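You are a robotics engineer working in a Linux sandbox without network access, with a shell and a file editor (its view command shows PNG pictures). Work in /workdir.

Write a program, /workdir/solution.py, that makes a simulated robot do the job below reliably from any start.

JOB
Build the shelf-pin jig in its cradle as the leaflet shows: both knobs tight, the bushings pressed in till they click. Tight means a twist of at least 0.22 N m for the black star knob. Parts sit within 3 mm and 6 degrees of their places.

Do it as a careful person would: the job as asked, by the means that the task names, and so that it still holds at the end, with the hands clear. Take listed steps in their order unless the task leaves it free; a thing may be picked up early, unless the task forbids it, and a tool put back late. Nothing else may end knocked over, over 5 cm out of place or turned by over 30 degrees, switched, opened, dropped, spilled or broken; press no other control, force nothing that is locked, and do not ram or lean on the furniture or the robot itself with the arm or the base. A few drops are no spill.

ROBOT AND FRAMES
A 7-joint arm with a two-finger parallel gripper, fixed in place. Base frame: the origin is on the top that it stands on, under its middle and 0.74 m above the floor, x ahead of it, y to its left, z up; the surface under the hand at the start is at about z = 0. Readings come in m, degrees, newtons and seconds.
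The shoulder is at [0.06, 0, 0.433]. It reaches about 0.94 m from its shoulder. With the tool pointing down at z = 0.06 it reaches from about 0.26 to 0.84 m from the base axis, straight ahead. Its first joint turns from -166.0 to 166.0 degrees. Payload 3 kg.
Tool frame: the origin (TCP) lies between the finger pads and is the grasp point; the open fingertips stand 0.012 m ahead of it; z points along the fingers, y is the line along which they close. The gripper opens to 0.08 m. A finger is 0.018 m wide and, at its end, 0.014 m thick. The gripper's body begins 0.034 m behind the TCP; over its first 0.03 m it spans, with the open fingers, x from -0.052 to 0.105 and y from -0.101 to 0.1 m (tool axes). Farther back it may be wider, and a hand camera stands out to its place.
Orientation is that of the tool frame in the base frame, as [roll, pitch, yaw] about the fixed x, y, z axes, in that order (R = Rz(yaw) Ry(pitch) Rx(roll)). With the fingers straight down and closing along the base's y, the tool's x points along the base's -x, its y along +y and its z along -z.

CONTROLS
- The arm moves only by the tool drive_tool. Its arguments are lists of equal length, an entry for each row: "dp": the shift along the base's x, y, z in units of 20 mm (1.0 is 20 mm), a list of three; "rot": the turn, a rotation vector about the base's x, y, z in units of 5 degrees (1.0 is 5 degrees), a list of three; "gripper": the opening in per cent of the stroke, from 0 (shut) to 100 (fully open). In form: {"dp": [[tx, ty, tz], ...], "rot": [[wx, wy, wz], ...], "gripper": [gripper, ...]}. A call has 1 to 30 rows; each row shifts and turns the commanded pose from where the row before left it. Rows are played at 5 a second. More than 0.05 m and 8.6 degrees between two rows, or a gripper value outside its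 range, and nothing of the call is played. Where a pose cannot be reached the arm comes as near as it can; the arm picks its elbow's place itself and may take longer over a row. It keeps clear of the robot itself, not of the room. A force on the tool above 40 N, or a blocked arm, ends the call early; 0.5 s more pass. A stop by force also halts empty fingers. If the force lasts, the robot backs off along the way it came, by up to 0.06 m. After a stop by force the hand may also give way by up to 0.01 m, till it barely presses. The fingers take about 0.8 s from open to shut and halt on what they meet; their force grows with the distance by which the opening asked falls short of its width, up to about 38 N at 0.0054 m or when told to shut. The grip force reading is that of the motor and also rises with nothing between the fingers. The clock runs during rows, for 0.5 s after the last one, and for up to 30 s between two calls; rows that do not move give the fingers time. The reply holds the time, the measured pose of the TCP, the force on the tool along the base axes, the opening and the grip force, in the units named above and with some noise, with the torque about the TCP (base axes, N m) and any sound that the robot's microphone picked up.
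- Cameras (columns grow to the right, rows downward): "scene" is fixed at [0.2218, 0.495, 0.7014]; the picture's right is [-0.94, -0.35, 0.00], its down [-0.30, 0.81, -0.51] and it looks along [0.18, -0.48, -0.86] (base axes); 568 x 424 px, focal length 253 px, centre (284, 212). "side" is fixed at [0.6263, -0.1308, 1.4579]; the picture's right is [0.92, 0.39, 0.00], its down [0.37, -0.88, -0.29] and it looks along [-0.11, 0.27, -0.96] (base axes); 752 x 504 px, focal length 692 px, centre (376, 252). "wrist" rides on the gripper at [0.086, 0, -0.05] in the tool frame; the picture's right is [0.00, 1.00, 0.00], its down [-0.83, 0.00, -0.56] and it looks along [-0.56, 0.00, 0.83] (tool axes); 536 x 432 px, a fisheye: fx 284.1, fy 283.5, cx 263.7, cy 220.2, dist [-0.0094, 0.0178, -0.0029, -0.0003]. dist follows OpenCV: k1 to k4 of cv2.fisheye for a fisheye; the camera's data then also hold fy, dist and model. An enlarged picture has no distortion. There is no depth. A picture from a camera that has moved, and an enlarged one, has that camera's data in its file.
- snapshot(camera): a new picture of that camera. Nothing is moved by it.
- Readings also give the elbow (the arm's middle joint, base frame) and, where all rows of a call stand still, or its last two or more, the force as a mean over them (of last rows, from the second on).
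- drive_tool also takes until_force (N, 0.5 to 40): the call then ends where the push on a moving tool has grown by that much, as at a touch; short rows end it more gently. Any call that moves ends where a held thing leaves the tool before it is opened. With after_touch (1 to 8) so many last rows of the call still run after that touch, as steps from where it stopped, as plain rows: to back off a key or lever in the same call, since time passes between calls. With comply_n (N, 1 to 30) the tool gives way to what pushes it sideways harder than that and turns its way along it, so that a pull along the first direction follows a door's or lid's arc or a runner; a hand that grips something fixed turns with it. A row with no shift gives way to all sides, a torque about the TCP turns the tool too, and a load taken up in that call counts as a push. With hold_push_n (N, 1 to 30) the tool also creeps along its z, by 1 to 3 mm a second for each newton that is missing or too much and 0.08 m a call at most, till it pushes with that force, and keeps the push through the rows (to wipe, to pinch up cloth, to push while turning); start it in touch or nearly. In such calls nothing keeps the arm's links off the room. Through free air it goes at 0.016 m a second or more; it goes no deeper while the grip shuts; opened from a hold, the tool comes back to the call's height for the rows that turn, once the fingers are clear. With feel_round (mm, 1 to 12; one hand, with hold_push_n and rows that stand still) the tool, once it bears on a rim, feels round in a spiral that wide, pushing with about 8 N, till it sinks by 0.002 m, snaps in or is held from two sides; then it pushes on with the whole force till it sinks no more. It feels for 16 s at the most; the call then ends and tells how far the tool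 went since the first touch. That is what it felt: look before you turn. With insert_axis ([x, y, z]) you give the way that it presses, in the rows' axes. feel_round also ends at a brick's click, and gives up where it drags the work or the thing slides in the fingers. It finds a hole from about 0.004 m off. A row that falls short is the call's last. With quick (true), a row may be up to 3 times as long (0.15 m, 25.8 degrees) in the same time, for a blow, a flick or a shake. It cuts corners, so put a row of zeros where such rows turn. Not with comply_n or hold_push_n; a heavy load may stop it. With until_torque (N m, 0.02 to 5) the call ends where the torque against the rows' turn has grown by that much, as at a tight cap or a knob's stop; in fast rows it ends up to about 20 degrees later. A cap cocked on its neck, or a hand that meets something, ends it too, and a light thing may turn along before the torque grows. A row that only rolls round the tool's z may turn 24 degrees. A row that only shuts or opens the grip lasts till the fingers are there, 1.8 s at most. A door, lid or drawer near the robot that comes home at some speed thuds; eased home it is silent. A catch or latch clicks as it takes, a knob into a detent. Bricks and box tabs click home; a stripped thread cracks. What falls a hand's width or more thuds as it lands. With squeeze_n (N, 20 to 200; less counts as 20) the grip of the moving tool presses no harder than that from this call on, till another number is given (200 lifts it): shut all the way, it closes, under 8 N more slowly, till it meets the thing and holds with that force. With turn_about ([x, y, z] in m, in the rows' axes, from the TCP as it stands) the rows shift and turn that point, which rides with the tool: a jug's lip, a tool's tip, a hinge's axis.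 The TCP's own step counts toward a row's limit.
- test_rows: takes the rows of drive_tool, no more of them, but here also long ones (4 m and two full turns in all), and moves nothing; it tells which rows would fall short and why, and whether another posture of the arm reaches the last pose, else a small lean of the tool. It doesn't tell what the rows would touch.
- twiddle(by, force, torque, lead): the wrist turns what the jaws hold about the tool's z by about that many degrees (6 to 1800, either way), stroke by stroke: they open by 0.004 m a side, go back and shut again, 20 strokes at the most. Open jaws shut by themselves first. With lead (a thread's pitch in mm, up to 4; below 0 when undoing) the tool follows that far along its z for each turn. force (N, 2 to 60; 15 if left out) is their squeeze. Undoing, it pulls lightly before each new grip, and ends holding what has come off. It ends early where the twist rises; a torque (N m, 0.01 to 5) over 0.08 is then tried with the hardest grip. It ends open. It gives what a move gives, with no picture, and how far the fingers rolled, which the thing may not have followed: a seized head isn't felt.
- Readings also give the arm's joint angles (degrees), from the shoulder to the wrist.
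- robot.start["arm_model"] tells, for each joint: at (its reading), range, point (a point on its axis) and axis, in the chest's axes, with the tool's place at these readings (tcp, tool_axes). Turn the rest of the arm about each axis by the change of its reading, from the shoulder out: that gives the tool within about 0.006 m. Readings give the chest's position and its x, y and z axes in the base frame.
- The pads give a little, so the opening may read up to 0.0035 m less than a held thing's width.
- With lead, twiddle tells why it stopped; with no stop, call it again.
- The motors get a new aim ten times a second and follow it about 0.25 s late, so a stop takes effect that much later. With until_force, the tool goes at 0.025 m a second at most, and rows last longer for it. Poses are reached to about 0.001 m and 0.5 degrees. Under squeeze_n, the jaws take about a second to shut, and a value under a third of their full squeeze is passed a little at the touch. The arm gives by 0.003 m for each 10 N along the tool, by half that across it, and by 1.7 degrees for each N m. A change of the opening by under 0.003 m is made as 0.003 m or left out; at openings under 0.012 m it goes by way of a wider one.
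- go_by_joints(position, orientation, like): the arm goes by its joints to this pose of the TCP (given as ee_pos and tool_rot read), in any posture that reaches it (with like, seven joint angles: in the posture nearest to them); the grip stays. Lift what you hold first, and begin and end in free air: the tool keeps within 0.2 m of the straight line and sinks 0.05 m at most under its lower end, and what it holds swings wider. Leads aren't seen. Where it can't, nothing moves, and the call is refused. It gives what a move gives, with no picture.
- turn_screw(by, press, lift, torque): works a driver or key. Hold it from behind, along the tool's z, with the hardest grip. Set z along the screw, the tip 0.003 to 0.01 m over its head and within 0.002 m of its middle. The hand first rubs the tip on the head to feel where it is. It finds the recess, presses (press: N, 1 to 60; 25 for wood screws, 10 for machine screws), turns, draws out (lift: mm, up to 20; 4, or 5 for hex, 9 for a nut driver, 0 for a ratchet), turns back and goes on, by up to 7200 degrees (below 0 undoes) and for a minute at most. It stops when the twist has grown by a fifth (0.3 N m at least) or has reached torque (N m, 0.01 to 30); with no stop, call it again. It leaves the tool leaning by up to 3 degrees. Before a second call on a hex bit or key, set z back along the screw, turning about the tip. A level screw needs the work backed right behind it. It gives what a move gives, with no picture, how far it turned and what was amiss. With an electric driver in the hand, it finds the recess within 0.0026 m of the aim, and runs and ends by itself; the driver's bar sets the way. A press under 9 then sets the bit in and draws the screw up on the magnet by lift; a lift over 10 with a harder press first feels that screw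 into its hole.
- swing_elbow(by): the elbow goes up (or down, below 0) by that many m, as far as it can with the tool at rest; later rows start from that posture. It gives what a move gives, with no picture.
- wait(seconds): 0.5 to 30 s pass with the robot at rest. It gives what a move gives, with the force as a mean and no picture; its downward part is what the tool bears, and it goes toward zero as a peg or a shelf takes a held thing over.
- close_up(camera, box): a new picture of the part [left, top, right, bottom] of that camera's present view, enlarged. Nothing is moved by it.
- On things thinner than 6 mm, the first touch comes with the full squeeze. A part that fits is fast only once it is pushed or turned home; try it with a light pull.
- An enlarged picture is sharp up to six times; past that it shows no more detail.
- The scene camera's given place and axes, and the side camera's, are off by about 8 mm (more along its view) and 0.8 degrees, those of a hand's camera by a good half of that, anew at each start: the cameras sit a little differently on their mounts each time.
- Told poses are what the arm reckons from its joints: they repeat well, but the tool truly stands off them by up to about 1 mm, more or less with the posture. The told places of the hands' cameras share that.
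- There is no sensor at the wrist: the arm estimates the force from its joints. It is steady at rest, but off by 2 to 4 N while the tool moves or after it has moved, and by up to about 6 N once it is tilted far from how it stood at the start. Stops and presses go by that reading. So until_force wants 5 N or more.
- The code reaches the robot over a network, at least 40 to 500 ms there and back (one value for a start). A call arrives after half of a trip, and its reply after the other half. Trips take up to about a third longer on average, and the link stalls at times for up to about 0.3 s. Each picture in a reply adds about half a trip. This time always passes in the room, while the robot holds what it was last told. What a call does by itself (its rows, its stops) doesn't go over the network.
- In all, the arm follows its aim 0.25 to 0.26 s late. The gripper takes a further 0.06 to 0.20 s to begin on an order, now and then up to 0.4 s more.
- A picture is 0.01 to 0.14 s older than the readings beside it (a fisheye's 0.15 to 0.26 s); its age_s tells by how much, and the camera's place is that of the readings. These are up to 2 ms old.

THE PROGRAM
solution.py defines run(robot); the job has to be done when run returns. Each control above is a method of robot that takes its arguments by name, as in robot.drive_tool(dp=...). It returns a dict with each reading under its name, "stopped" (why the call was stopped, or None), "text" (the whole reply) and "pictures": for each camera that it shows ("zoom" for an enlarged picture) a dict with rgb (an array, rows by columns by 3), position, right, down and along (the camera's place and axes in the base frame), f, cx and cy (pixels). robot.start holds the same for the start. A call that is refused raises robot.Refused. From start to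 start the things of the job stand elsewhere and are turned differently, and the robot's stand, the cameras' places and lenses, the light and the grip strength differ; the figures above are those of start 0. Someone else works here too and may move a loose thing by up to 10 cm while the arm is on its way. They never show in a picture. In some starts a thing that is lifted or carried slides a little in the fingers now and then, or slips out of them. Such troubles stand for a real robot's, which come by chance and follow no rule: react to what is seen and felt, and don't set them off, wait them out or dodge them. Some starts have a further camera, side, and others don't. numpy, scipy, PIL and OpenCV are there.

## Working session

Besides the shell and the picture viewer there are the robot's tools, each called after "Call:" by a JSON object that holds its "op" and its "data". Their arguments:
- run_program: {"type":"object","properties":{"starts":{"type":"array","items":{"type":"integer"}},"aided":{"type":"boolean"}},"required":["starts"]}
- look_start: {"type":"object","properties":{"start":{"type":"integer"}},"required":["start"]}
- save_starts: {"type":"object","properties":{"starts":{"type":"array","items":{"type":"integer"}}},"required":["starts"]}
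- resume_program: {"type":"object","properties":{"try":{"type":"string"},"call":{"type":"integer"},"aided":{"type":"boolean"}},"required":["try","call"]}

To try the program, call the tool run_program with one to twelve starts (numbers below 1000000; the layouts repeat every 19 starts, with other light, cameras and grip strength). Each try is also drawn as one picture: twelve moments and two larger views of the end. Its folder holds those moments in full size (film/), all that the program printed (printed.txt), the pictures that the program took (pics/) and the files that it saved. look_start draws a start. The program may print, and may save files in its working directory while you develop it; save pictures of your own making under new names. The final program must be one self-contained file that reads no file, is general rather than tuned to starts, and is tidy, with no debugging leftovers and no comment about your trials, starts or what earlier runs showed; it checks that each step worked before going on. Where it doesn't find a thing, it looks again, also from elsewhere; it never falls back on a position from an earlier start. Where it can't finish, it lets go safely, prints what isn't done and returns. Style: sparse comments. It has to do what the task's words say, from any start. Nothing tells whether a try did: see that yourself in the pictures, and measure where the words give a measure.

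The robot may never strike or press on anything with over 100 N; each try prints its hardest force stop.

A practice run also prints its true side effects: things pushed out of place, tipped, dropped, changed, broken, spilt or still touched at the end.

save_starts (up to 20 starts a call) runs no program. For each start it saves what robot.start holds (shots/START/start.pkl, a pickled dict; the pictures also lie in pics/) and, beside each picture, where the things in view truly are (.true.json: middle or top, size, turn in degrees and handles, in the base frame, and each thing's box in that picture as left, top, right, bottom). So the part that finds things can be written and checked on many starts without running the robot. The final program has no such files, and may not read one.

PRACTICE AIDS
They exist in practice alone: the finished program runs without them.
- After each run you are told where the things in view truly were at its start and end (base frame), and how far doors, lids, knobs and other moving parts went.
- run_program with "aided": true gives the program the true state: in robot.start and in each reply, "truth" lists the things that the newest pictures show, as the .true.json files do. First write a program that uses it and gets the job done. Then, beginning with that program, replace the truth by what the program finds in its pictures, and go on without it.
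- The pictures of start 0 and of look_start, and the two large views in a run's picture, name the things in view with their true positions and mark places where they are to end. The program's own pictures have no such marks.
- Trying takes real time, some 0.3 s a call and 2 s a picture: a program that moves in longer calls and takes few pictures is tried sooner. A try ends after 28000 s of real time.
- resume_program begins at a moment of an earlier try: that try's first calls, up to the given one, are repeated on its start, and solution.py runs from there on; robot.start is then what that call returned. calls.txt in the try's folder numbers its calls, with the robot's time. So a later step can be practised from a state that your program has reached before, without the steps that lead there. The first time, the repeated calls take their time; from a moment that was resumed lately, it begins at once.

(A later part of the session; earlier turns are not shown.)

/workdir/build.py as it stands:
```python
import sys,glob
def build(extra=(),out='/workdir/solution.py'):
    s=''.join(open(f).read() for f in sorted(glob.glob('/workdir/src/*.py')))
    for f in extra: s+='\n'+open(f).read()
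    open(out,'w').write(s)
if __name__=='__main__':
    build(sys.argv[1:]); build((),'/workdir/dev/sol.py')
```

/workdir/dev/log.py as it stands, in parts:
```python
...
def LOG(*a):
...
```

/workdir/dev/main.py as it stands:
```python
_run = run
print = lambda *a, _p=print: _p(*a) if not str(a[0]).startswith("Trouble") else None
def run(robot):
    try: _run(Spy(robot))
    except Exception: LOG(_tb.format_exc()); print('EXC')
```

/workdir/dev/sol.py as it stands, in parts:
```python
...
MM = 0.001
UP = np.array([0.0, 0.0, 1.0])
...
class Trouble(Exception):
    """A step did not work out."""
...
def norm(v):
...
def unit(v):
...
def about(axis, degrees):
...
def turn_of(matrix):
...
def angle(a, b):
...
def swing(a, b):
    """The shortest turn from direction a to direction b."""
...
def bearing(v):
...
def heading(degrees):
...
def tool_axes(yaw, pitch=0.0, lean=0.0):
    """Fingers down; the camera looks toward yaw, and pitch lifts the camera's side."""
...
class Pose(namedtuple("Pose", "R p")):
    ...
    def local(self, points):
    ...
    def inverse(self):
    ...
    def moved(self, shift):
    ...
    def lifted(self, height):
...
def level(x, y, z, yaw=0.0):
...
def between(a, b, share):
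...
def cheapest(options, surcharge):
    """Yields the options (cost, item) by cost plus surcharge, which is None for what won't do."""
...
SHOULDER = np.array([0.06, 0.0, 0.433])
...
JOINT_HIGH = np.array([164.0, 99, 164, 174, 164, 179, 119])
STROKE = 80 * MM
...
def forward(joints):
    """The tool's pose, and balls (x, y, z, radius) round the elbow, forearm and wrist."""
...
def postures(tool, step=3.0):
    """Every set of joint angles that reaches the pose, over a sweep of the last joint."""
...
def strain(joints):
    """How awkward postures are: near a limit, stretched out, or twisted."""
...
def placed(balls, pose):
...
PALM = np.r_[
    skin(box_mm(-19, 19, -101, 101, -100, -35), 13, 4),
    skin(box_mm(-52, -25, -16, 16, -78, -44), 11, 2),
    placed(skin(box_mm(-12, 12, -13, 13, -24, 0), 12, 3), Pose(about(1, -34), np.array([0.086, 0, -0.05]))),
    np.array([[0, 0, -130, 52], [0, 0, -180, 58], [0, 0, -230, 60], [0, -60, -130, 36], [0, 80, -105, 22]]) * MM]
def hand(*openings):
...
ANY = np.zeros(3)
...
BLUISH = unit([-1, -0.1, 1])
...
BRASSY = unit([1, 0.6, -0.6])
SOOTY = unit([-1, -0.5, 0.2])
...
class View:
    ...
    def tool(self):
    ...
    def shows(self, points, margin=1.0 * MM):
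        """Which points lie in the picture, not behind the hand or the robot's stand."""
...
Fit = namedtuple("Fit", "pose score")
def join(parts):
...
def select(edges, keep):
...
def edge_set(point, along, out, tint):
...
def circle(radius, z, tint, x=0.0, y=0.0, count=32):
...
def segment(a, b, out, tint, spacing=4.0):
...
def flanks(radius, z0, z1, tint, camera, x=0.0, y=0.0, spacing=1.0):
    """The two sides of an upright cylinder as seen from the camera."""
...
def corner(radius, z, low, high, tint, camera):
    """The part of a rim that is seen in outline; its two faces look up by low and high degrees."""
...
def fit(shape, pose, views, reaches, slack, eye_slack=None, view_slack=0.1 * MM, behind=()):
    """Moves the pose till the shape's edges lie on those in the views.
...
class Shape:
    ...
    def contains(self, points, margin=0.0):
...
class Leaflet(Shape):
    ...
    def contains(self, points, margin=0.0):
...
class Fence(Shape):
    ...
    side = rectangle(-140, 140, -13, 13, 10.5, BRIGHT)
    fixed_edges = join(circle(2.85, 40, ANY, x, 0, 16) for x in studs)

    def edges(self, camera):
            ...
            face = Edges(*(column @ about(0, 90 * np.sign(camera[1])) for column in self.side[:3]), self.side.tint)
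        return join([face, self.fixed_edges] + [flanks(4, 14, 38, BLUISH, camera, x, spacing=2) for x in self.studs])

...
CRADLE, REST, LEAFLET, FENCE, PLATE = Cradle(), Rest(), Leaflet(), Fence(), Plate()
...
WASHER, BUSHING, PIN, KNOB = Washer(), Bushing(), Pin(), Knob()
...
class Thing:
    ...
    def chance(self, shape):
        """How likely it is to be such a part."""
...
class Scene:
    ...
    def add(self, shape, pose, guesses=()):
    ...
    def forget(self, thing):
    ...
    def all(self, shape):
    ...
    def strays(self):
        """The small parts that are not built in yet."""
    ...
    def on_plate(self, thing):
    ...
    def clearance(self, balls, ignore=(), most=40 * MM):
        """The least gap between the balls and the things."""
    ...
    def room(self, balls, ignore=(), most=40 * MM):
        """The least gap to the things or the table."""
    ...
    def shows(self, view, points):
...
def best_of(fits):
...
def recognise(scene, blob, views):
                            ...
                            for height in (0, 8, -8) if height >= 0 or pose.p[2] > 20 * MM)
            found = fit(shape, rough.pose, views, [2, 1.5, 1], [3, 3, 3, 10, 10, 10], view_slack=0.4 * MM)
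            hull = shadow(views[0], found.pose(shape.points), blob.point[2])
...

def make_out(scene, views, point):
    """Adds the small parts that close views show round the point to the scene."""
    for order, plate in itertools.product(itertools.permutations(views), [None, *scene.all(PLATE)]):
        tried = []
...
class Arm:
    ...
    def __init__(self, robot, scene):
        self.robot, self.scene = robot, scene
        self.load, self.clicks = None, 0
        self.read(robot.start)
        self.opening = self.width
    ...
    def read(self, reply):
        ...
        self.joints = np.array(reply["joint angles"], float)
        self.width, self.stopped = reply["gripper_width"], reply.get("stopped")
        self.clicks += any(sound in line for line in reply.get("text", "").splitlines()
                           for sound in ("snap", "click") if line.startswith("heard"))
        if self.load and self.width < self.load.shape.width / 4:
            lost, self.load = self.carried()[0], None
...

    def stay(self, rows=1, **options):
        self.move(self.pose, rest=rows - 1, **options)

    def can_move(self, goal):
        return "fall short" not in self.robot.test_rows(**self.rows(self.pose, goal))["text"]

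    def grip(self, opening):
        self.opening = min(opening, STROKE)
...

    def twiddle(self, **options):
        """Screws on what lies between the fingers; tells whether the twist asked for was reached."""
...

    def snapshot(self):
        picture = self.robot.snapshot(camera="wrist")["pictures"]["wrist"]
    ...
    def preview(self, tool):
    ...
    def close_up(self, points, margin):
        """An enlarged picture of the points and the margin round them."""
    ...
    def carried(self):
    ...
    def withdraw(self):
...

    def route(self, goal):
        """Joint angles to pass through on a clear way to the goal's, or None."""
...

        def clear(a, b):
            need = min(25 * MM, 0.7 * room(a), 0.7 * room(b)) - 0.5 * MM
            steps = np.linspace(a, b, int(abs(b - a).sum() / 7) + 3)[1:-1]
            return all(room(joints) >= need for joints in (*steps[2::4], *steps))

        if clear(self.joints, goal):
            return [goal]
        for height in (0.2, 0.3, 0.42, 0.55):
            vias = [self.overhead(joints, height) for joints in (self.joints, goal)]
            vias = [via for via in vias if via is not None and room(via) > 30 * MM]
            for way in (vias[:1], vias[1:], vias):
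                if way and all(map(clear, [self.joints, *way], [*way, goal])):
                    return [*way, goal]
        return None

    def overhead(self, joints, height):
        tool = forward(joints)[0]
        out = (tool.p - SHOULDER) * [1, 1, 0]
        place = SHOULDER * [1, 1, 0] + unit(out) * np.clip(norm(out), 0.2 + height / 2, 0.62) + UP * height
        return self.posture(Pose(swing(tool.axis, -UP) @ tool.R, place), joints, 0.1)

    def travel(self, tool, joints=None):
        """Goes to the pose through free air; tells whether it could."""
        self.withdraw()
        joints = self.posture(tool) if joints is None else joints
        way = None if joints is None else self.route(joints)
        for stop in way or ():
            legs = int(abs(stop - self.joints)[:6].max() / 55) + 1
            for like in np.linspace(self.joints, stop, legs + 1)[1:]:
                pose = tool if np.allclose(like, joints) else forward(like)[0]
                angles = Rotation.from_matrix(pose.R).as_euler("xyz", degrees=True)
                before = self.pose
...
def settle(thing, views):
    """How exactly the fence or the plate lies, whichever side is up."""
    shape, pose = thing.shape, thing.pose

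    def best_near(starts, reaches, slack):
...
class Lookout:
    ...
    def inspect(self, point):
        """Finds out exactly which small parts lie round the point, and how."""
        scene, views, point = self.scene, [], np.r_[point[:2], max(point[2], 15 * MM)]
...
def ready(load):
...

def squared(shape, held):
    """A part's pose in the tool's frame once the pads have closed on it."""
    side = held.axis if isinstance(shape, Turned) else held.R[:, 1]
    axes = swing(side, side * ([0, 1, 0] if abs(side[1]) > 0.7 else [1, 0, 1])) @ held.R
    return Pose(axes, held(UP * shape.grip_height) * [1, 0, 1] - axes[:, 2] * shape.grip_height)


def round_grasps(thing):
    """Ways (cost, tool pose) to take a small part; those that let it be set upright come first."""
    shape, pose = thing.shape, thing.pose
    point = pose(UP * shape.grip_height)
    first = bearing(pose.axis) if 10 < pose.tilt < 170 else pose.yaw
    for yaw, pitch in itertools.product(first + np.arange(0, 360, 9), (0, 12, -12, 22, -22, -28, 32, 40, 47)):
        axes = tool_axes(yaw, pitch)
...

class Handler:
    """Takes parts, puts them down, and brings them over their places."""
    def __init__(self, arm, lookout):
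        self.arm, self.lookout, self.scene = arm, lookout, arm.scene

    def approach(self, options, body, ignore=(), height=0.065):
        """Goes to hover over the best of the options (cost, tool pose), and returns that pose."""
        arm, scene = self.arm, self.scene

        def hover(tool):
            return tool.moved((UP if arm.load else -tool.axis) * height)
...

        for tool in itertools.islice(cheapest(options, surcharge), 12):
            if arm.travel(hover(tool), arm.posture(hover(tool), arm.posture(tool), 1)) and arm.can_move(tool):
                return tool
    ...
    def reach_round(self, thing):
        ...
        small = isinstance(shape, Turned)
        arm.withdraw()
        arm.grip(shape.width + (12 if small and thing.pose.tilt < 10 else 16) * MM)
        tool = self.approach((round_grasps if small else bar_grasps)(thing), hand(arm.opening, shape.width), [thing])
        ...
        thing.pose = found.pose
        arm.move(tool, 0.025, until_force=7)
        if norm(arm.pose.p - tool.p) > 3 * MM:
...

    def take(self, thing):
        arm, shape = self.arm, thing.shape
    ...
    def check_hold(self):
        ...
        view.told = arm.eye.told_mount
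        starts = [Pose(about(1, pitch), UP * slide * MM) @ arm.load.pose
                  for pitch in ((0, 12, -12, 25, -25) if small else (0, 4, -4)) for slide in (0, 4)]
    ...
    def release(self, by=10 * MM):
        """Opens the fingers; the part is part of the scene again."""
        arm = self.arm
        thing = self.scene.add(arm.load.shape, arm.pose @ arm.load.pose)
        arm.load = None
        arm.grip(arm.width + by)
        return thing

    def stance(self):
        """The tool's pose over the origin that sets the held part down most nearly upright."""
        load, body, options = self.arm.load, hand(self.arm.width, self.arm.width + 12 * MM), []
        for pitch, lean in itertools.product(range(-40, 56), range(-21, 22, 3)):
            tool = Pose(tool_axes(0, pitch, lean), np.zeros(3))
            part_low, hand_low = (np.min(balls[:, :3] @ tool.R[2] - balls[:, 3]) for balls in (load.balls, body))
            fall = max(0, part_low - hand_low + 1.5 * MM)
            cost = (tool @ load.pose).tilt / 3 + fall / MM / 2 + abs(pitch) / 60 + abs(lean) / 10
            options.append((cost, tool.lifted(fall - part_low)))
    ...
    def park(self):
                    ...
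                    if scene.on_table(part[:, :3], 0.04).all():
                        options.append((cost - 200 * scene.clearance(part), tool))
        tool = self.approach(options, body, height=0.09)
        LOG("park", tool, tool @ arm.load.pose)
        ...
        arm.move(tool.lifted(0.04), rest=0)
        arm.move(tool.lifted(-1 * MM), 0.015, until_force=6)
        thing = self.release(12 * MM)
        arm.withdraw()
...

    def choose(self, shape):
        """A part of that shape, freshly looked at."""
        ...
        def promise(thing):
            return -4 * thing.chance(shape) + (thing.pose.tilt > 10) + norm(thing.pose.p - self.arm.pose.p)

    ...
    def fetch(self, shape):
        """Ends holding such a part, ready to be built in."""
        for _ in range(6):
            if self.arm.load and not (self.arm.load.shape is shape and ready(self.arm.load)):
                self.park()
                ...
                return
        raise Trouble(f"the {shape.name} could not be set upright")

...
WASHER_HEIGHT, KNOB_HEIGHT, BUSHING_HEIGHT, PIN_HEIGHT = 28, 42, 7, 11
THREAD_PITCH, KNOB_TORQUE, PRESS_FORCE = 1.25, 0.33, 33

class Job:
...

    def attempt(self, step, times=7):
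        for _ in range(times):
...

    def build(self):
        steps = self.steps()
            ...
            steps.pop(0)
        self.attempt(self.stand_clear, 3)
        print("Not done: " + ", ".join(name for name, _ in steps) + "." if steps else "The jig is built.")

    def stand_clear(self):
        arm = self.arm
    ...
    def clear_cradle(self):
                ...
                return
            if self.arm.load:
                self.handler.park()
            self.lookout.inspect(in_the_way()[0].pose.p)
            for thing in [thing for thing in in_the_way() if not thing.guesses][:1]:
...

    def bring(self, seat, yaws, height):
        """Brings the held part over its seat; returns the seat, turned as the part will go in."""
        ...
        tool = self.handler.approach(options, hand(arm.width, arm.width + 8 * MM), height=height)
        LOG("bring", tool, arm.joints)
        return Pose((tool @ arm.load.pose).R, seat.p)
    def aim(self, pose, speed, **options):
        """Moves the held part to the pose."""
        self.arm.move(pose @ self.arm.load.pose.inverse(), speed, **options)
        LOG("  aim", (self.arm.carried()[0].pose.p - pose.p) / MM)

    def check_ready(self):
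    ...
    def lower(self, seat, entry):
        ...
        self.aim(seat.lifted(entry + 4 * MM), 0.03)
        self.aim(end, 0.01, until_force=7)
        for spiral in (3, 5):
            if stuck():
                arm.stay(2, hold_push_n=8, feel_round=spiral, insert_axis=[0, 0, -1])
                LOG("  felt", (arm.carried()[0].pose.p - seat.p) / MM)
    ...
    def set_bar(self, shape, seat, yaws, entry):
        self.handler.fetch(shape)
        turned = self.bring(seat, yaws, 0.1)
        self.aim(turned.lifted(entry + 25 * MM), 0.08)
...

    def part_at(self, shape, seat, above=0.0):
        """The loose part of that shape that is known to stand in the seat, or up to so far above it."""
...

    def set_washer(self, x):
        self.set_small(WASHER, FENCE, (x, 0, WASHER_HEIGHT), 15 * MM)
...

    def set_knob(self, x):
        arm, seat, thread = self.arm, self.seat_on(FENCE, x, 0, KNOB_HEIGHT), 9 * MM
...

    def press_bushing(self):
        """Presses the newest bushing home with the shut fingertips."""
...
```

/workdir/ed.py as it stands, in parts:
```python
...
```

```bash
cd /workdir; cat > e1.py <<'E'
from ed import sub
sub('d_shapes',
(("    rims = [(5.85, 11.6, BRASSY)","    def contains(self, points, margin=0.0):\n        x, y, z = np.moveaxis(points, -1, 0) / MM"),'''    rims = [(6, 10.6, BRASSY), (4.3, 10.6, -BRASSY), (5.95, -10.5, BRASSY), (4.3, -10.5, -BRASSY)]
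    sides = [(9.5, -10, -1.5, SOOTY)]
    corners = [(9.35, -10.6, -90, 0, SOOTY)]
    cylinders = [(0, 0, 18, -1.6, 11), (0, 0, 9.5, -11, 0)]
    spins = range(0, 72, 12)

    @staticmethod
    def lobe(degrees):
        return 15.45 + 2.7 * np.cos(np.radians(5 * degrees))

    def __init__(self):
        super().__init__()
        degrees = np.arange(360.0)
        self.rim = heading(degrees) * self.lobe(degrees)[:, None]
        self.along = unit(np.roll(self.rim, -1, 0) - np.roll(self.rim, 1, 0))
        self.out = np.cross(self.along, UP)

    def edges(self, camera):
        facing = np.sum(self.out * (camera / MM - self.rim), 1) > 0
        edges = [segment(self.rim[k], self.rim[k] + 10 * UP, self.out[k], SOOTY, 2)
                 for k in np.flatnonzero(facing != np.roll(facing, 1)) if self.lobe(k) > 15]
        for z, face in ((10.7, UP), (-1.4, -UP)):
            star = edge_set((self.rim - 0.3 * self.out + z * UP) * MM, self.along, unit(self.out + face), SOOTY)
            edges.append(select(star, np.flatnonzero(facing != ((camera - 5 * MM) @ face > 0))[::4]))
        return join([super().edges(camera), *edges])

'''),
("np.where(z > -1 - margin, self.lobe(bearing((x, y))), 9)","np.where(z > -1.6 - margin, self.lobe(bearing((x, y))), 9.5)"),
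("(abs(z) < 11 + margin)","(abs(z) < 10.8 + margin)"),
('''A round part: rims as (radius, z, tint) and sides as (radius, z0, z1, tint).''','''A round part; its rims, sides and corners hold the arguments of circle, flanks and corner.'''))
sub('c_vision',("    return select(rim, below * above < 0)","    slope = np.tan(np.radians(low + high) / 2)\n    return select(rim._replace(out=unit(rim.out + slope * UP)), below * above < 0)"))
E
python3 e1.py; cd dev; cat > t17.py <<'E'
from tune import *
class Stud(Turned):
    sides=[(4,31.5,38.8,ANY)]; cylinders=[(0,0,4,13,38.8),(0,0,2.8,38,40)]
S=Stud(); D=[]
for run in ['016_start18','018_start0','018_start5','018_start7']:
    K=[int(re.search(r' v(\d+)',l)[1]) for l in open(rundir(run)+'/log.txt') if ' target ' in l][:4]
    for x in (-118,118):
        eye,V=new_views(run,[k+d for k in K for d in (-3,-2)]); p=scene_of(V[0]).all(FENCE)[0].pose@level(x*MM,0,0)
        V=[v for n,v in enumerate(V) if norm((v.tool.p-p.p)[:2])<.02 and (n%2==0 or v.d['load'][0]=='washer')]
        if len(V)>1: D.append([p,V,p]); print(run,[round(v.tool.yaw) for v in V])
def groups(P,c,P0): return join([circle(P['r1'],P['z1'],ANY),circle(P['r2'],P['z2'],ANY),flanks(P['r3'],33,38.5,ANY,c,spacing=.5)])
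P=dict(r1=2.85,z1=40,r2=4,z2=38.8,r3=4)
import tune as T
f0=T.fit; T.fit=lambda sh,p,V,r,sl,**k: f0(sh,p,V,r,list(sl[:3])+[0,0,0],**k)
S.edges=lambda c:groups(P,c,P)
for d in D: d[0]=f0(S,d[0],d[1],[3,1.5,1],[2,2,.3,0,0,0],view_slack=.3*MM).pose
tune(S,groups,P,D,6,('z1',))
for d in D: print(np.round((d[0].p-d[2].p)/MM,2),round(d[0].p[2]/MM,2))
E
python3 t17.py
```

```text
016_start18 [-34, -34, 1]
016_start18 [92, 92, 32]
018_start0 [-65, -65, 0]
018_start0 [-92, -92, -107]
018_start5 [-178, -177, 140]
018_start5 [123, 123, 162]
018_start7 [-80, -80, 160]
018_start7 [145, 144, 166]
0.723 {'r1': 2.99, 'z1': 40.0, 'r2': 3.99, 'z2': 38.57, 'r3': 3.99}
0.766 
0.766 
0.766 
0.766 
0.766 {'r1': 2.97, 'z1': 40.0, 'r2': 3.99, 'z2': 38.56, 'r3': 3.99}
[-0.27  0.25  0.9 ] 25.9
[-1.2  -0.2   0.28] 25.28
[-0.39  0.26  0.52] 25.51
[-0.43  0.48  0.32] 25.31
[-0.04 -0.65  0.19] 25.18
[-0.33 -0.51  0.16] 25.15
[-0.55  0.69  0.52] 25.32
[ 0.22 -0.65 -0.35] 24.45
```

```bash
cd /workdir; cat > e1.py <<'E'
from ed import sub
sub('d_shapes',
("    fixed_edges = join(circle(2.85, 40, ANY, x, 0, 16) for x in studs)\n","    fixed_edges = join(circle(radius, z, ANY, x, 0, 16) for x in studs for radius, z in ((3, 40.3), (4, 38.9)))\n"),
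("        return join([face, self.fixed_edges] + [flanks(4, 14, 38, BLUISH, camera, x, spacing=2) for x in self.studs])",
 "        return join([face, self.fixed_edges] + [flanks(4, *side, camera, x, spacing=2) for x in self.studs\n                                                for side in ((14, 26, BLUISH), (26, 39, ANY))])"))
sub('f_arm',
("        self.load, self.clicks = None, 0\n","        self.load, self.dropped, self.clicks = None, None, 0\n"),
("        self.width, self.stopped = reply[\"gripper_width\"], reply.get(\"stopped\")\n",
 "        self.width, self.stopped = reply[\"gripper_width\"], reply.get(\"stopped\") or \"\"\n        self.twist = reply[\"wrist_torque\"][2]\n"),
(("        if self.load and self.width <","    def stay("),'''        if self.load and (self.width < self.load.shape.width / 4 or "left the tool" in self.stopped):
            lost, self.load = self.carried()[0], None
            self.dropped = self.scene.add(lost.shape, level(*lost.pose.p[:2], 15 * MM, lost.pose.yaw), [lost.shape] * 9)
            raise Trouble(f"the {lost.shape.name} slipped out of the fingers")

    def rows(self, way):
        legs = list(zip([self.pose, *way], way))
        return dict(dp=[((b.p - a.p) / 0.02).tolist() for a, b in legs],
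                    rot=[(np.degrees(turn_of(b.R @ a.R.T)) / 5).tolist() for a, b in legs],
                    gripper=[min(100.0, float(100 * self.opening / STROKE))] * len(legs))

    def follow(self, way, **options):
        """Passes through the poses, five a second; tells whether nothing stopped it."""
        for first in range(0, len(way), 30):
            self.read(self.robot.drive_tool(**self.rows(way[first:first + 30]), **options))
            if self.stopped:
                return False
        return True

    def straight(self, goal, speed, rest=0):
        twist = np.degrees(norm(turn_of(goal.R @ self.pose.R.T)))
        count = int(np.clip(np.ceil(max(5 * norm(goal.p - self.pose.p) / speed, twist / 7)), 1, 30 - rest))
        return [between(self.pose, goal, min(1.0, (k + 1) / count)) for k in range(count + rest)]

    def move(self, goal, speed=0.12, rest=1, **options):
        return self.follow(self.straight(goal, speed, rest), **options)

'''),
(("    def can_move(","    def grip("),'''    def can_follow(self, way):
        return "fall short" not in self.robot.test_rows(**self.rows(way))["text"]

'''),
(("    def twiddle(","    def snapshot("),""),
(("        def clear(a, b):","    def travel("),'''        def clear(a, b):
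            least = min(room(a), room(b))
            need = min(25 * MM, least - 0.3 * abs(least)) - 0.5 * MM
            steps = np.linspace(a, b, int(abs(b - a).sum() / 7) + 3)[1:-1]
            return all(room(joints) >= need for joints in (*steps[2::4], *steps))

        def vias(joints):
            for reach, height in itertools.product((0.62, 0.5), (0.14, 0.2, 0.3, 0.42, 0.55)):
                via = self.overhead(joints, height, reach)
                yield via if via is not None and room(via) > 30 * MM and clear(joints, via) else None

        if clear(self.joints, goal):
            return [goal]
        ends = [self.joints], [goal]
        for pair in zip(vias(self.joints), vias(goal)):
            for side, via in enumerate(pair):
                for other in () if via is None else ends[1 - side]:
                    if clear(via, other):
                        way = [other, via] if side else [via, other]
                        return [stop for stop in way if stop is not self.joints and stop is not goal] + [goal]
                ends[side].extend([via] * (via is not None))
        return None

    def overhead(self, joints, height, reach=0.62):
        """A posture near the given one with the hand at that height, out in the open."""
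        tool = forward(joints)[0]
        out = (tool.p - SHOULDER) * [1, 1, 0]
        place = SHOULDER * [1, 1, 0] + unit(out) * np.clip(norm(out), 0.82 - reach + height / 2, reach) + UP * height
        return self.posture(Pose(swing(tool.axis, -UP) @ tool.R, place), joints, 0.1)

'''))
sub('h_handling',
(("def squared(","def round_grasps"),'''def squared(shape, held):
    """A part's pose in the tool's frame once the pads have closed on it."""
    side, height = (held.axis, shape.grip_height) if isinstance(shape, Turned) else (held.R[:, 1], 0)
    axes = swing(side, side * ([0, 1, 0] if abs(side[1]) > 0.7 else [1, 0, 1])) @ held.R
    return Pose(axes, held(UP * height) * [1, 0, 1] - axes[:, 2] * height)


def as_it_lies(pose):
    """A bar's pose with the side that is up counted as its top."""
    return min((pose.turned(about(0, roll)) for roll in range(0, 360, 90)), key=lambda turned: turned.tilt)


'''),
("    shape, pose = thing.shape, thing.pose\n    for yaw, along","    shape, pose = thing.shape, as_it_lies(thing.pose)\n    for yaw, along"),
("class Handler:",'''def rolling_ways(pose):
    """Ways for the tool that roll the fence, which lies on its side, up by a stud."""
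    ground = level(*pose.p[:2], pose.p[2] - 11 * MM, bearing(pose.axis))
    for y, pitch in itertools.product(FENCE.studs, (44, 36)):
        grasp = Pose(tool_axes(0, pitch), np.array([48, 0, 17]) * MM)
        yield [(ground @ level(-13 * MM, y * MM, 0)).turned(about(1, -roll)) @ grasp
               for roll in np.linspace(0, pitch + 35, 25)]


def tumbling_ways(pose):
    """Ways for the tool that stand the upturned plate on end and lay it down on its other face.

    On the way down, the plate pivots between the pads."""
    for yaw, pitch in itertools.product((0, 180), (40, 28)):
        ground, way = level(*pose.p, pose.yaw + yaw), []
        for rise in range(0, 181, 3):
            foot = np.array([np.interp(rise, [0, 90], [-138, 138]), 0, np.interp(rise, [90, 110], [2.5, 1])])
            axes = tool_axes(0, np.interp(rise, [0, 114, 170], [pitch, pitch - 114, 0]))
            way.append(ground @ Pose(axes, (foot + about(1, -rise) @ [262, 0, 0]) * MM - axes @ [-4 * MM, 0, 7 * MM]))
        yield way


class Handler:'''),
("        self.arm, self.lookout, self.scene = arm, lookout, arm.scene\n",
 "        self.arm, self.lookout, self.scene = arm, lookout, arm.scene\n        self.setbacks, self.dice = 0, np.random.default_rng(0)\n\n    def whim(self):\n        \"\"\"A cost that varies the choices once a step keeps failing.\"\"\"\n        return self.dice.random() * max(0, self.setbacks - 1)\n"),
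("        for tool in itertools.islice(cheapest(options, surcharge), 12):\n            if arm.travel(hover(tool), arm.posture(hover(tool), arm.posture(tool), 1)) and arm.can_move(tool):",
 "        for tool in itertools.islice(cheapest([(cost + self.whim(), tool) for cost, tool in options], surcharge), 12):\n            if (arm.travel(hover(tool), arm.posture(hover(tool), arm.posture(tool), 1))\n                    and arm.can_follow(arm.straight(tool, 0.2))):"),
(("        arm.move(tool, 0.025, until_force=7)","    def take("),'''        self.close_in(tool)

    def close_in(self, tool):
        arm = self.arm
        if arm.move(tool.moved(-20 * MM * tool.axis), 0.025, rest=0, until_force=9):
            arm.move(tool, 0.012, until_force=7)
        if norm(arm.pose.p - tool.p) > 3 * MM:
            raise Trouble("the fingers did not get round the part")

'''),
(("        starts = [Pose(about(1, pitch), UP * slide","        found = fit(shape, rough.pose"),'''        guesses = []
        for pitch, slide in itertools.product((0, 6, -6, 13, -13, 25, -25) if small else (0, 4, -4), (0, 4, 8)):
            start = Pose(about(1, pitch), UP * slide * MM) @ arm.load.pose
            pose, score = fit(shape, start, [view], [4, 2, 1], [2, 1, 2, small, 4, 8 * small], view_slack=0)
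            guesses.append(Fit(pose, score - angle(pose.axis, arm.load.pose.axis) / 300))
        rough = best_of(guesses)
'''),
("            cost = (tool @ load.pose).tilt / 3 +","            part = tool @ load.pose if isinstance(load.shape, Turned) else as_it_lies(tool @ load.pose)\n            cost = part.tilt / 3 +"),
("        tool = self.approach(options, body, height=0.09)","        tool = self.approach(options, body)"),
("        arm.move(tool.lifted(-1 * MM), 0.015, until_force=6)\n","        if arm.move(tool.lifted(8 * MM), 0.02, rest=0, until_force=8):\n            arm.move(tool.lifted(-1 * MM), 0.006, until_force=6)\n"),
("    def choose(self, shape):",'''    def turn_up(self, thing):
        """Turns the fallen fence or plate right side up where it lies; tells whether there was room."""
        arm, scene = self.arm, self.scene
        ways, width = (rolling_ways, 8 * MM) if thing.shape is FENCE else (tumbling_ways, PLATE.width)
        arm.withdraw()
        arm.grip(width + 16 * MM)
        body = hand(arm.opening, width)
        for way in ways(thing.pose):
            hover = way[0].moved(-0.06 * way[0].axis)
            if min(scene.clearance(placed(body, tool), [thing]) for tool in (hover, *way)) < 8 * MM:
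                continue
            joints = arm.posture_along([hover, *way])
            if joints is not None and arm.travel(hover, joints) and arm.can_follow(way[::3]):
                LOG("turn up", way[0], arm.joints)
                self.close_in(way[0])
                arm.grip(0)
                LOG("gripped", arm.width / MM)
                if abs(arm.width - width) < 4 * MM:
                    arm.follow(way[1:])
                arm.grip(width + 16 * MM)
                return True
        return False

    def choose(self, shape):'''),
("            return -4 * thing.chance(shape) + (thing.pose.tilt > 10) + norm(thing.pose.p - self.arm.pose.p)",
 "            return (-4 * thing.chance(shape) - 3 * self.scene.on_plate(thing) + (thing.pose.tilt > 10)\n                    + norm(thing.pose.p - self.arm.pose.p) + self.whim())"),
(("        for _ in range(6):\n            if self.arm.load and not","        raise Trouble(f\"the {shape.name} could not be set"),'''        arm = self.arm
        for _ in range(6):
            if arm.load and not (arm.load.shape is shape and ready(arm.load)):
                self.park()
            if not arm.load:
                thing = self.choose(shape)
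                fallen = shape in (FENCE, PLATE) and thing.pose.tilt > 45 and as_it_lies(thing.pose).tilt < 3
                if fallen and self.turn_up(thing):
                    continue
                self.take(thing)
            if ready(arm.load):
                return
'''))
sub('f_arm',("    def route(self, goal):",'''    def posture_along(self, way):
        """Joint angles for the way's first pose from which the arm gets through all of it, or None."""
        options = postures(way[0], 12)
        for first in options[np.argsort(strain(options))][:8]:
            joints = first
            for tool in way:
                before, joints = joints, self.posture(tool, joints, 0.3)
                if joints is None or abs(joints - before).max() > 35:
                    break
            else:
                return first
        return None

    def route(self, goal):'''))
sub('i_job',
("THREAD_PITCH, KNOB_TORQUE, PRESS_FORCE = 1.25, 0.33, 33","THREAD_LENGTH, THREAD_PITCH = 8.5 * MM, 1.25 * MM\nKNOB_STROKE, KNOB_TORQUE, PRESS_FORCE = 216, 0.33, 33\nKNOB_GRASP = Pose(about(2, 90) @ about(0, 180), np.array([0, -1.2, 7]) * MM).inverse()"),
(("    def attempt(","    def build("),'''    def attempt(self, step, times=8):
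        for self.handler.setbacks in range(times):
            try:
                self.look_for_dropped()
                step()
                return True
            except (Trouble, self.arm.robot.Refused) as trouble:
                LOG("TROUBLE", trouble)
                print(f"Trouble: {trouble}.")
        return False

    def look_for_dropped(self):
        dropped, self.arm.dropped = self.arm.dropped, None
        if dropped:
            self.arm.grip(dropped.shape.width + 12 * MM)
            if isinstance(dropped.shape, Turned):
                self.lookout.inspect(dropped.pose.p)

'''),
("        self.attempt(self.stand_clear, 3)\n","        if not self.attempt(self.put_down, 3):\n            self.attempt(self.let_go, 1)\n        self.attempt(self.stand_clear, 3)\n"),
(("    def stand_clear(","        arm.withdraw()\n        joints"),'''    def put_down(self):
        if self.arm.load:
            self.handler.park()

    def let_go(self):
        """Lowers the held part onto whatever is under it."""
        arm = self.arm
        for _ in range(20):
            if not arm.load or not arm.move(arm.pose.lifted(-0.03), 0.01, rest=0, until_force=7):
                break
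        if arm.load:
            self.handler.release()

    def stand_clear(self):
        arm = self.arm
'''),
("            if self.arm.load:\n                self.handler.park()\n            self.lookout.inspect(in_the","            self.put_down()\n            self.lookout.inspect(in_the"),
(("    def bring(","        LOG(\"bring\""),'''    def stroke_cost(self, tool):
        """How much a stroke of screwing from this pose would be hampered."""
        joints = self.arm.posture(tool)
        if joints is None:
            return 0
        swept = [placed(PALM, tool.turned(about(2, roll))) for roll in range(0, KNOB_STROKE, 12)]
        return (max(0, joints[6] + KNOB_STROKE + 15 - JOINT_HIGH[6]) / 4
                + max(0, 8 - self.scene.clearance(np.concatenate(swept)) / MM))

    def bring(self, seat, yaws, height):
        """Brings the held part over its seat; returns the seat, turned as the part will go in."""
        arm = self.arm
        tools = [seat @ level(0, 0, 9 * MM, yaw) @ arm.load.pose.inverse() for yaw in yaws]
        options = [(self.stroke_cost(tool) if arm.load.shape is KNOB else 0, tool) for tool in tools]
        tool = self.handler.approach(options, hand(arm.width, arm.width + 8 * MM), height=height)
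'''),
("        self.aim(end, 0.01, until_force=7)\n        for spiral","        if self.aim(end.lifted(3 * MM), 0.01, rest=0, until_force=7):\n            self.aim(end, 0.004, until_force=7)\n        for spiral"),
('''        self.arm.move(pose @ self.arm.load.pose.inverse(), speed, **options)
        LOG("  aim", (self.arm.carried()[0].pose.p - pose.p) / MM)
''','''        return self.arm.move(pose @ self.arm.load.pose.inverse(), speed, **options)
'''),
("        if stuck():\n            raise Trouble(f\"the {arm.load.shape.name} did not go in\")","        LOG(\"  lowered\", (arm.carried()[0].pose.p - seat.p) / MM)\n        if stuck():\n            raise Trouble(f\"the {arm.load.shape.name} did not go in\")"),
("self.bring(seat, yaws, 0.1)","self.bring(seat, yaws, 0.06)"),
(("    def part_at(","    def set_washer"),'''    def seen_in(self, shape, seat, views, above):
        """Notes the part that the views show in the seat, or up to so far above it; returns it or None."""
        pose, score = best_of(
            fit(shape, seat @ level(0, 0, rise, spin), views, [3, 1.5, 1], [0.3, 0.3, 3, 0.5, 0.5, 6], view_slack=0.2 * MM)
            for spin in shape.spins for rise in np.arange(0, above + MM, 4 * MM))
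        off = seat.local(pose.p)
        LOG("seen in", off / MM, pose.tilt, score)
        if score < 0.5 or norm(off[:2]) > 2.5 * MM or not -4 * MM < off[2] < above + 2 * MM:
            return None
        for thing in self.scene.strays():
            if norm((thing.pose.p - pose.p)[:2]) < 10 * MM:
                self.scene.forget(thing)
        return self.scene.add(shape, pose)

    def confirm(self, shape, seat, above=0.0):
        """Looks whether such a part is in the seat: from where the hand is, then from elsewhere."""
        arm = self.arm
        arm.withdraw()
        arm.stay()
        near = norm(arm.pose.p - seat.p) < 0.15 and arm.preview(arm.pose).shows(seat.p)
        return (near and self.seen_in(shape, seat, [arm.close_up(seat.p, 32 * MM)], above)
                or self.seen_in(shape, seat, self.lookout.inspect(seat.p), above))

    def left_in(self, shape, seat, above=0.0):
        """The part that a setback has left in the seat, if any."""
        return self.handler.setbacks and not self.arm.load and self.confirm(shape, seat, above)

    def set_small(self, shape, base, place, entry):
        seat = self.seat_on(base, *place)
        thing = self.left_in(shape, seat)
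        if not thing:
            seat = self.line_up(shape, base, seat, entry)
            self.arm.clicks = 0
            self.lower(seat, entry)
            self.handler.release(8 * MM)
            thing = self.confirm(shape, seat)
        if not thing:
            raise Trouble(f"the {shape.name} does not sit right")
        thing.fitted = True

'''),
(("    def set_knob(","    def press_bushing("),'''    def stroke(self, knob, grasp, push=0.0):
        """Turns the gripped knob by one stroke and lets go; tells whether it took the full twist."""
        arm = self.arm
        way = [knob.pose @ level(0, 0, -roll / 360 * THREAD_PITCH - push, -roll) @ grasp
               for roll in np.linspace(0, KNOB_STROKE, 31)[1:]]
        before = arm.twist
        arm.follow(way, until_torque=KNOB_TORQUE)
        LOG("  stroke", (arm.pose.p - way[-1].p) / MM, before, arm.twist, arm.width / MM, arm.joints[6])
        turned = arm.pose @ grasp.inverse()
        knob.pose = level(*knob.pose.p[:2], knob.pose.p[2] - (knob.pose.yaw - turned.yaw + 5) % 360 / 360 * THREAD_PITCH,
                          turned.yaw)
        tight = "torque" in arm.stopped
        arm.grip(KNOB.width + 12 * MM)
        return tight

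    def start_knob(self, seat):
        """Sets a knob on the stud and turns it into the thread."""
        arm = self.arm
        seat = self.line_up(KNOB, FENCE, seat, THREAD_LENGTH)
        self.aim(seat.lifted(THREAD_LENGTH + 5 * MM), 0.03)
        self.aim(seat, 0.006, until_force=6)
        LOG("  landed", (arm.carried()[0].pose.p - seat.p) / MM)
        if arm.carried()[0].pose.p[2] > seat.p[2] + THREAD_LENGTH + 0.8 * MM:
            arm.stay(2, hold_push_n=6, feel_round=2, insert_axis=[0, 0, -1])
            LOG("  felt", (arm.carried()[0].pose.p - seat.p) / MM)
        knob, grasp = self.scene.add(KNOB, Pose(seat.R, arm.carried()[0].pose.p)), arm.load.pose.inverse()
        arm.load = None
        self.stroke(knob, grasp, 1.5 * MM)
        return self.confirm(KNOB, seat, THREAD_LENGTH)

    def screw_down(self, knob, seat):
        arm = self.arm
        tools = [knob.pose.turned(about(2, spin)) @ KNOB_GRASP.turned(about(2, side))
                 for spin in range(0, 360, 72) for side in (0, 180)]
        arm.grip(KNOB.width + 12 * MM)
        tool = self.handler.approach([(self.stroke_cost(tool), tool) for tool in tools], hand(arm.width), [knob])
        self.handler.close_in(tool)
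        grasp, first = knob.pose.inverse() @ tool, knob.pose.yaw
        for _ in range(15):
            arm.grip(0)
            if arm.width < 0.8 * KNOB.width:
                break
            if self.stroke(knob, grasp):
                return True
            back = 72 * round((first - knob.pose.yaw + 20) % 360 / 72 - 0.28)
            knob.pose = level(*knob.pose.p[:2], max(knob.pose.p[2], seat.p[2]), knob.pose.yaw + back)
            arm.follow([knob.pose.turned(about(2, min(0, roll))) @ grasp for roll in range(8 - back, 9, 8)])
        return False

    def set_knob(self, x):
        seat = self.seat_on(FENCE, x, 0, KNOB_HEIGHT)
        knob = self.left_in(KNOB, seat, THREAD_LENGTH) or self.start_knob(seat)
        if not knob:
            raise Trouble("the knob did not catch on its stud")
        knob.pose = level(*knob.pose.p, knob.pose.yaw)
        knob = self.screw_down(knob, seat) and self.confirm(KNOB, seat)
        if not knob:
            raise Trouble("the knob is not down and tight")
        knob.fitted = True

'''))
sub('g_survey',('''        """Finds out exactly which small parts lie round the point, and how."""''','''        """Finds out exactly which small parts lie round the point, and how; returns the views."""'''),
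("            make_out(scene, views, point)\n","            make_out(scene, views, point)\n        return views\n"))
E
python3 e1.py; grep -n "DONE" runs/018_start0/log.txt | cut -c1-60 | head -8
```

```text
21:[c107 193s v36] DONE finding the parts
42:[c176 300s v54] DONE fence
67:[c262 423s v80] DONE guide plate
80:[c298 471s v90] DONE washer 1
93:[c333 514s v100] DONE washer 2
111:[c371 737s v110] DONE knob 1
168:[c523 1220s v148] DONE knob 2
182:[c557 1260s v158] DONE bushing 1
```

```bash
cd /workdir; python3 - <<'E'
import pickle
d=pickle.load(open('shots/18/start.pkl','rb')); print(d['pictures']['scene']['position'])
open('dev/x_flip.py','w').write(f'''
_SIG={list(map(float,d['pictures']['scene']['position']))}
'''+'''
def _upset(j,shape):
    global rolling_ways
    h=j.handler; h.fetch(shape); h.park(); t=j.lookout.locate(shape)[0]; rw=rolling_ways
    def back(pose):
        for side in (0,180):
            p=level(*pose.p,pose.yaw+side)
            for w in rw((p@level(0,-24*MM,-2*MM)).turned(about(0,90))):
                hinge=p@level(0,-11*MM,-13*MM); extra=hinge.turned(about(0,-9))@hinge.inverse()
                yield [extra@x for x in w[::-1]][:-2]
    rolling_ways=back
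    try: LOG("upset",h.turn_up(t))
    finally: rolling_ways=rw
    j.lookout.locate(shape)
_js2=Job.steps
def _steps(j):
    s=_js2(j)
    if norm(np.array(j.arm.robot.start["pictures"]["scene"]["position"])-_SIG)<1e-3:
        s=s[:1]+[("upset fence",lambda:_upset(j,FENCE)),s[1],("upset plate",lambda:_upset(j,PLATE))]+s[2:]
    return s
Job.steps=_steps
''')
E
python3 build.py dev/log.py dev/x_flip.py dev/main.py; cd dev; cat > t10.py <<'E'
from util import *
import time
eye,V=new_views('018_start7',[89]); v=V[0]; a=fake_arm(v,joints_at('018_start7',334)); sc=a.scene
seat=sc.all(PLATE)[0].pose@level(-80*MM,-17*MM,7*MM)
g=a.posture(seat.lifted(.074)@a.load.pose.inverse()); print(a.route(g))
a.scene=Scene(); t0=time.time()
for r in (.4,.52,.62):
  for name,ways,w,mk in (('fence',rolling_ways,.008,lambda y:level(r,0,.011,y).turned(about(0,90))),('plate',tumbling_ways,.058,lambda y:level(r,0,.006,y).turned(about(0,180)))):
    print(r,name,[''.join('1' if a.posture_along(way) is not None else '0' for way in ways(mk(y))) for y in range(0,360 if name=='fence' else 180,30)])
    if r==.4: print([round(min(a.scene.room(placed(hand(w),t),a.scene.things) for t in way)/MM,1) for way in ways(mk(0))], [np.round(mk(0).local(way[0].p)/MM) for way in ways(mk(0))])
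print(time.time()-t0)
E
python3 t10.py; python3 t15.py 018_start0 125,127;  python3 t15.py 018_start0 132,134; python3 t15.py 018_start7 65,67; python3 t15.py 018_start0 101,103
```

```text
[ 0.0559 -0.4946  0.5437]
[array([ -8.77,  15.36,  18.39, 158.77, -36.06,   8.16,  77.  ])]
0.4 fence ['1111', '1111', '0011', '1111', '1100', '1111', '1111', '1100', '1100', '0100', '0011', '0011']
[np.float64(2.1), np.float64(2.0), np.float64(2.1), np.float64(2.0)] [array([-118.,    6.,   35.]), array([-118.,    6.,   35.]), array([118.,   6.,  35.]), array([118.,   6.,  35.])]
0.4 plate ['0000', '0100', '1100', '1111', '1011', '0000']
[np.float64(1.5), np.float64(1.7), np.float64(1.5), np.float64(1.7)] [array([125.,   0., -10.]), array([124.,   0., -11.]), array([-125.,   -0.,  -10.]), array([-124.,   -0.,  -11.])]
0.52 fence ['1111', '1111', '1111', '1111', '1111', '1111', '1111', '1111', '1101', '0101', '0000', '1111']
0.52 plate ['0000', '1101', '1101', '1111', '1111', '0100']
0.62 fence ['1111', '1111', '1101', '0111', '0111', '1111', '1111', '1111', '1111', '1101', '0111', '1111']
0.62 plate ['0000', '0101', '1111', '1111', '1111', '1100']
6.008082628250122
[601.84 463.04  49.69]
  recognised knob [601.43 473.41  11.44] yaw 165.57 tilt 179.7 score 0.71 [knob; bushing] 
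0.8 s
[518.4   15.81  55.05]
  recognised knob [524.07  13.23  16.46] yaw 156.46 tilt 88.8@-115 score 0.65 [knob; bushing] 
0.8 s
[308.86  82.9   49.6 ]
  recognised knob [304.39  82.64  13.6 ] yaw 61.20 tilt 54.2@112 score 0.71 [knob; bushing] 
0.8 s
[594.33 338.3   48.64]
  recognised knob [591.84 343.64  11.17] yaw 73.05 tilt 0.4 score 0.80 [knob; bushing] 
0.9 s
```

```bash
cd /workdir; cat > e1.py <<'E'
from ed import sub
sub('h_handling',
("                        options.append((cost - 200 * scene.clearance(part), tool))",
"""                        end_on = abs((tool @ arm.load.pose).R[:, 0] @ unit(spot)) if arm.load.shape is PLATE else 0
                        options.append((cost - 200 * scene.clearance(part) + 4 * end_on, tool))"""))
E
python3 e1.py; python3 build.py dev/log.py dev/x_flip.py dev/main.py
```

```text
(no output)
```

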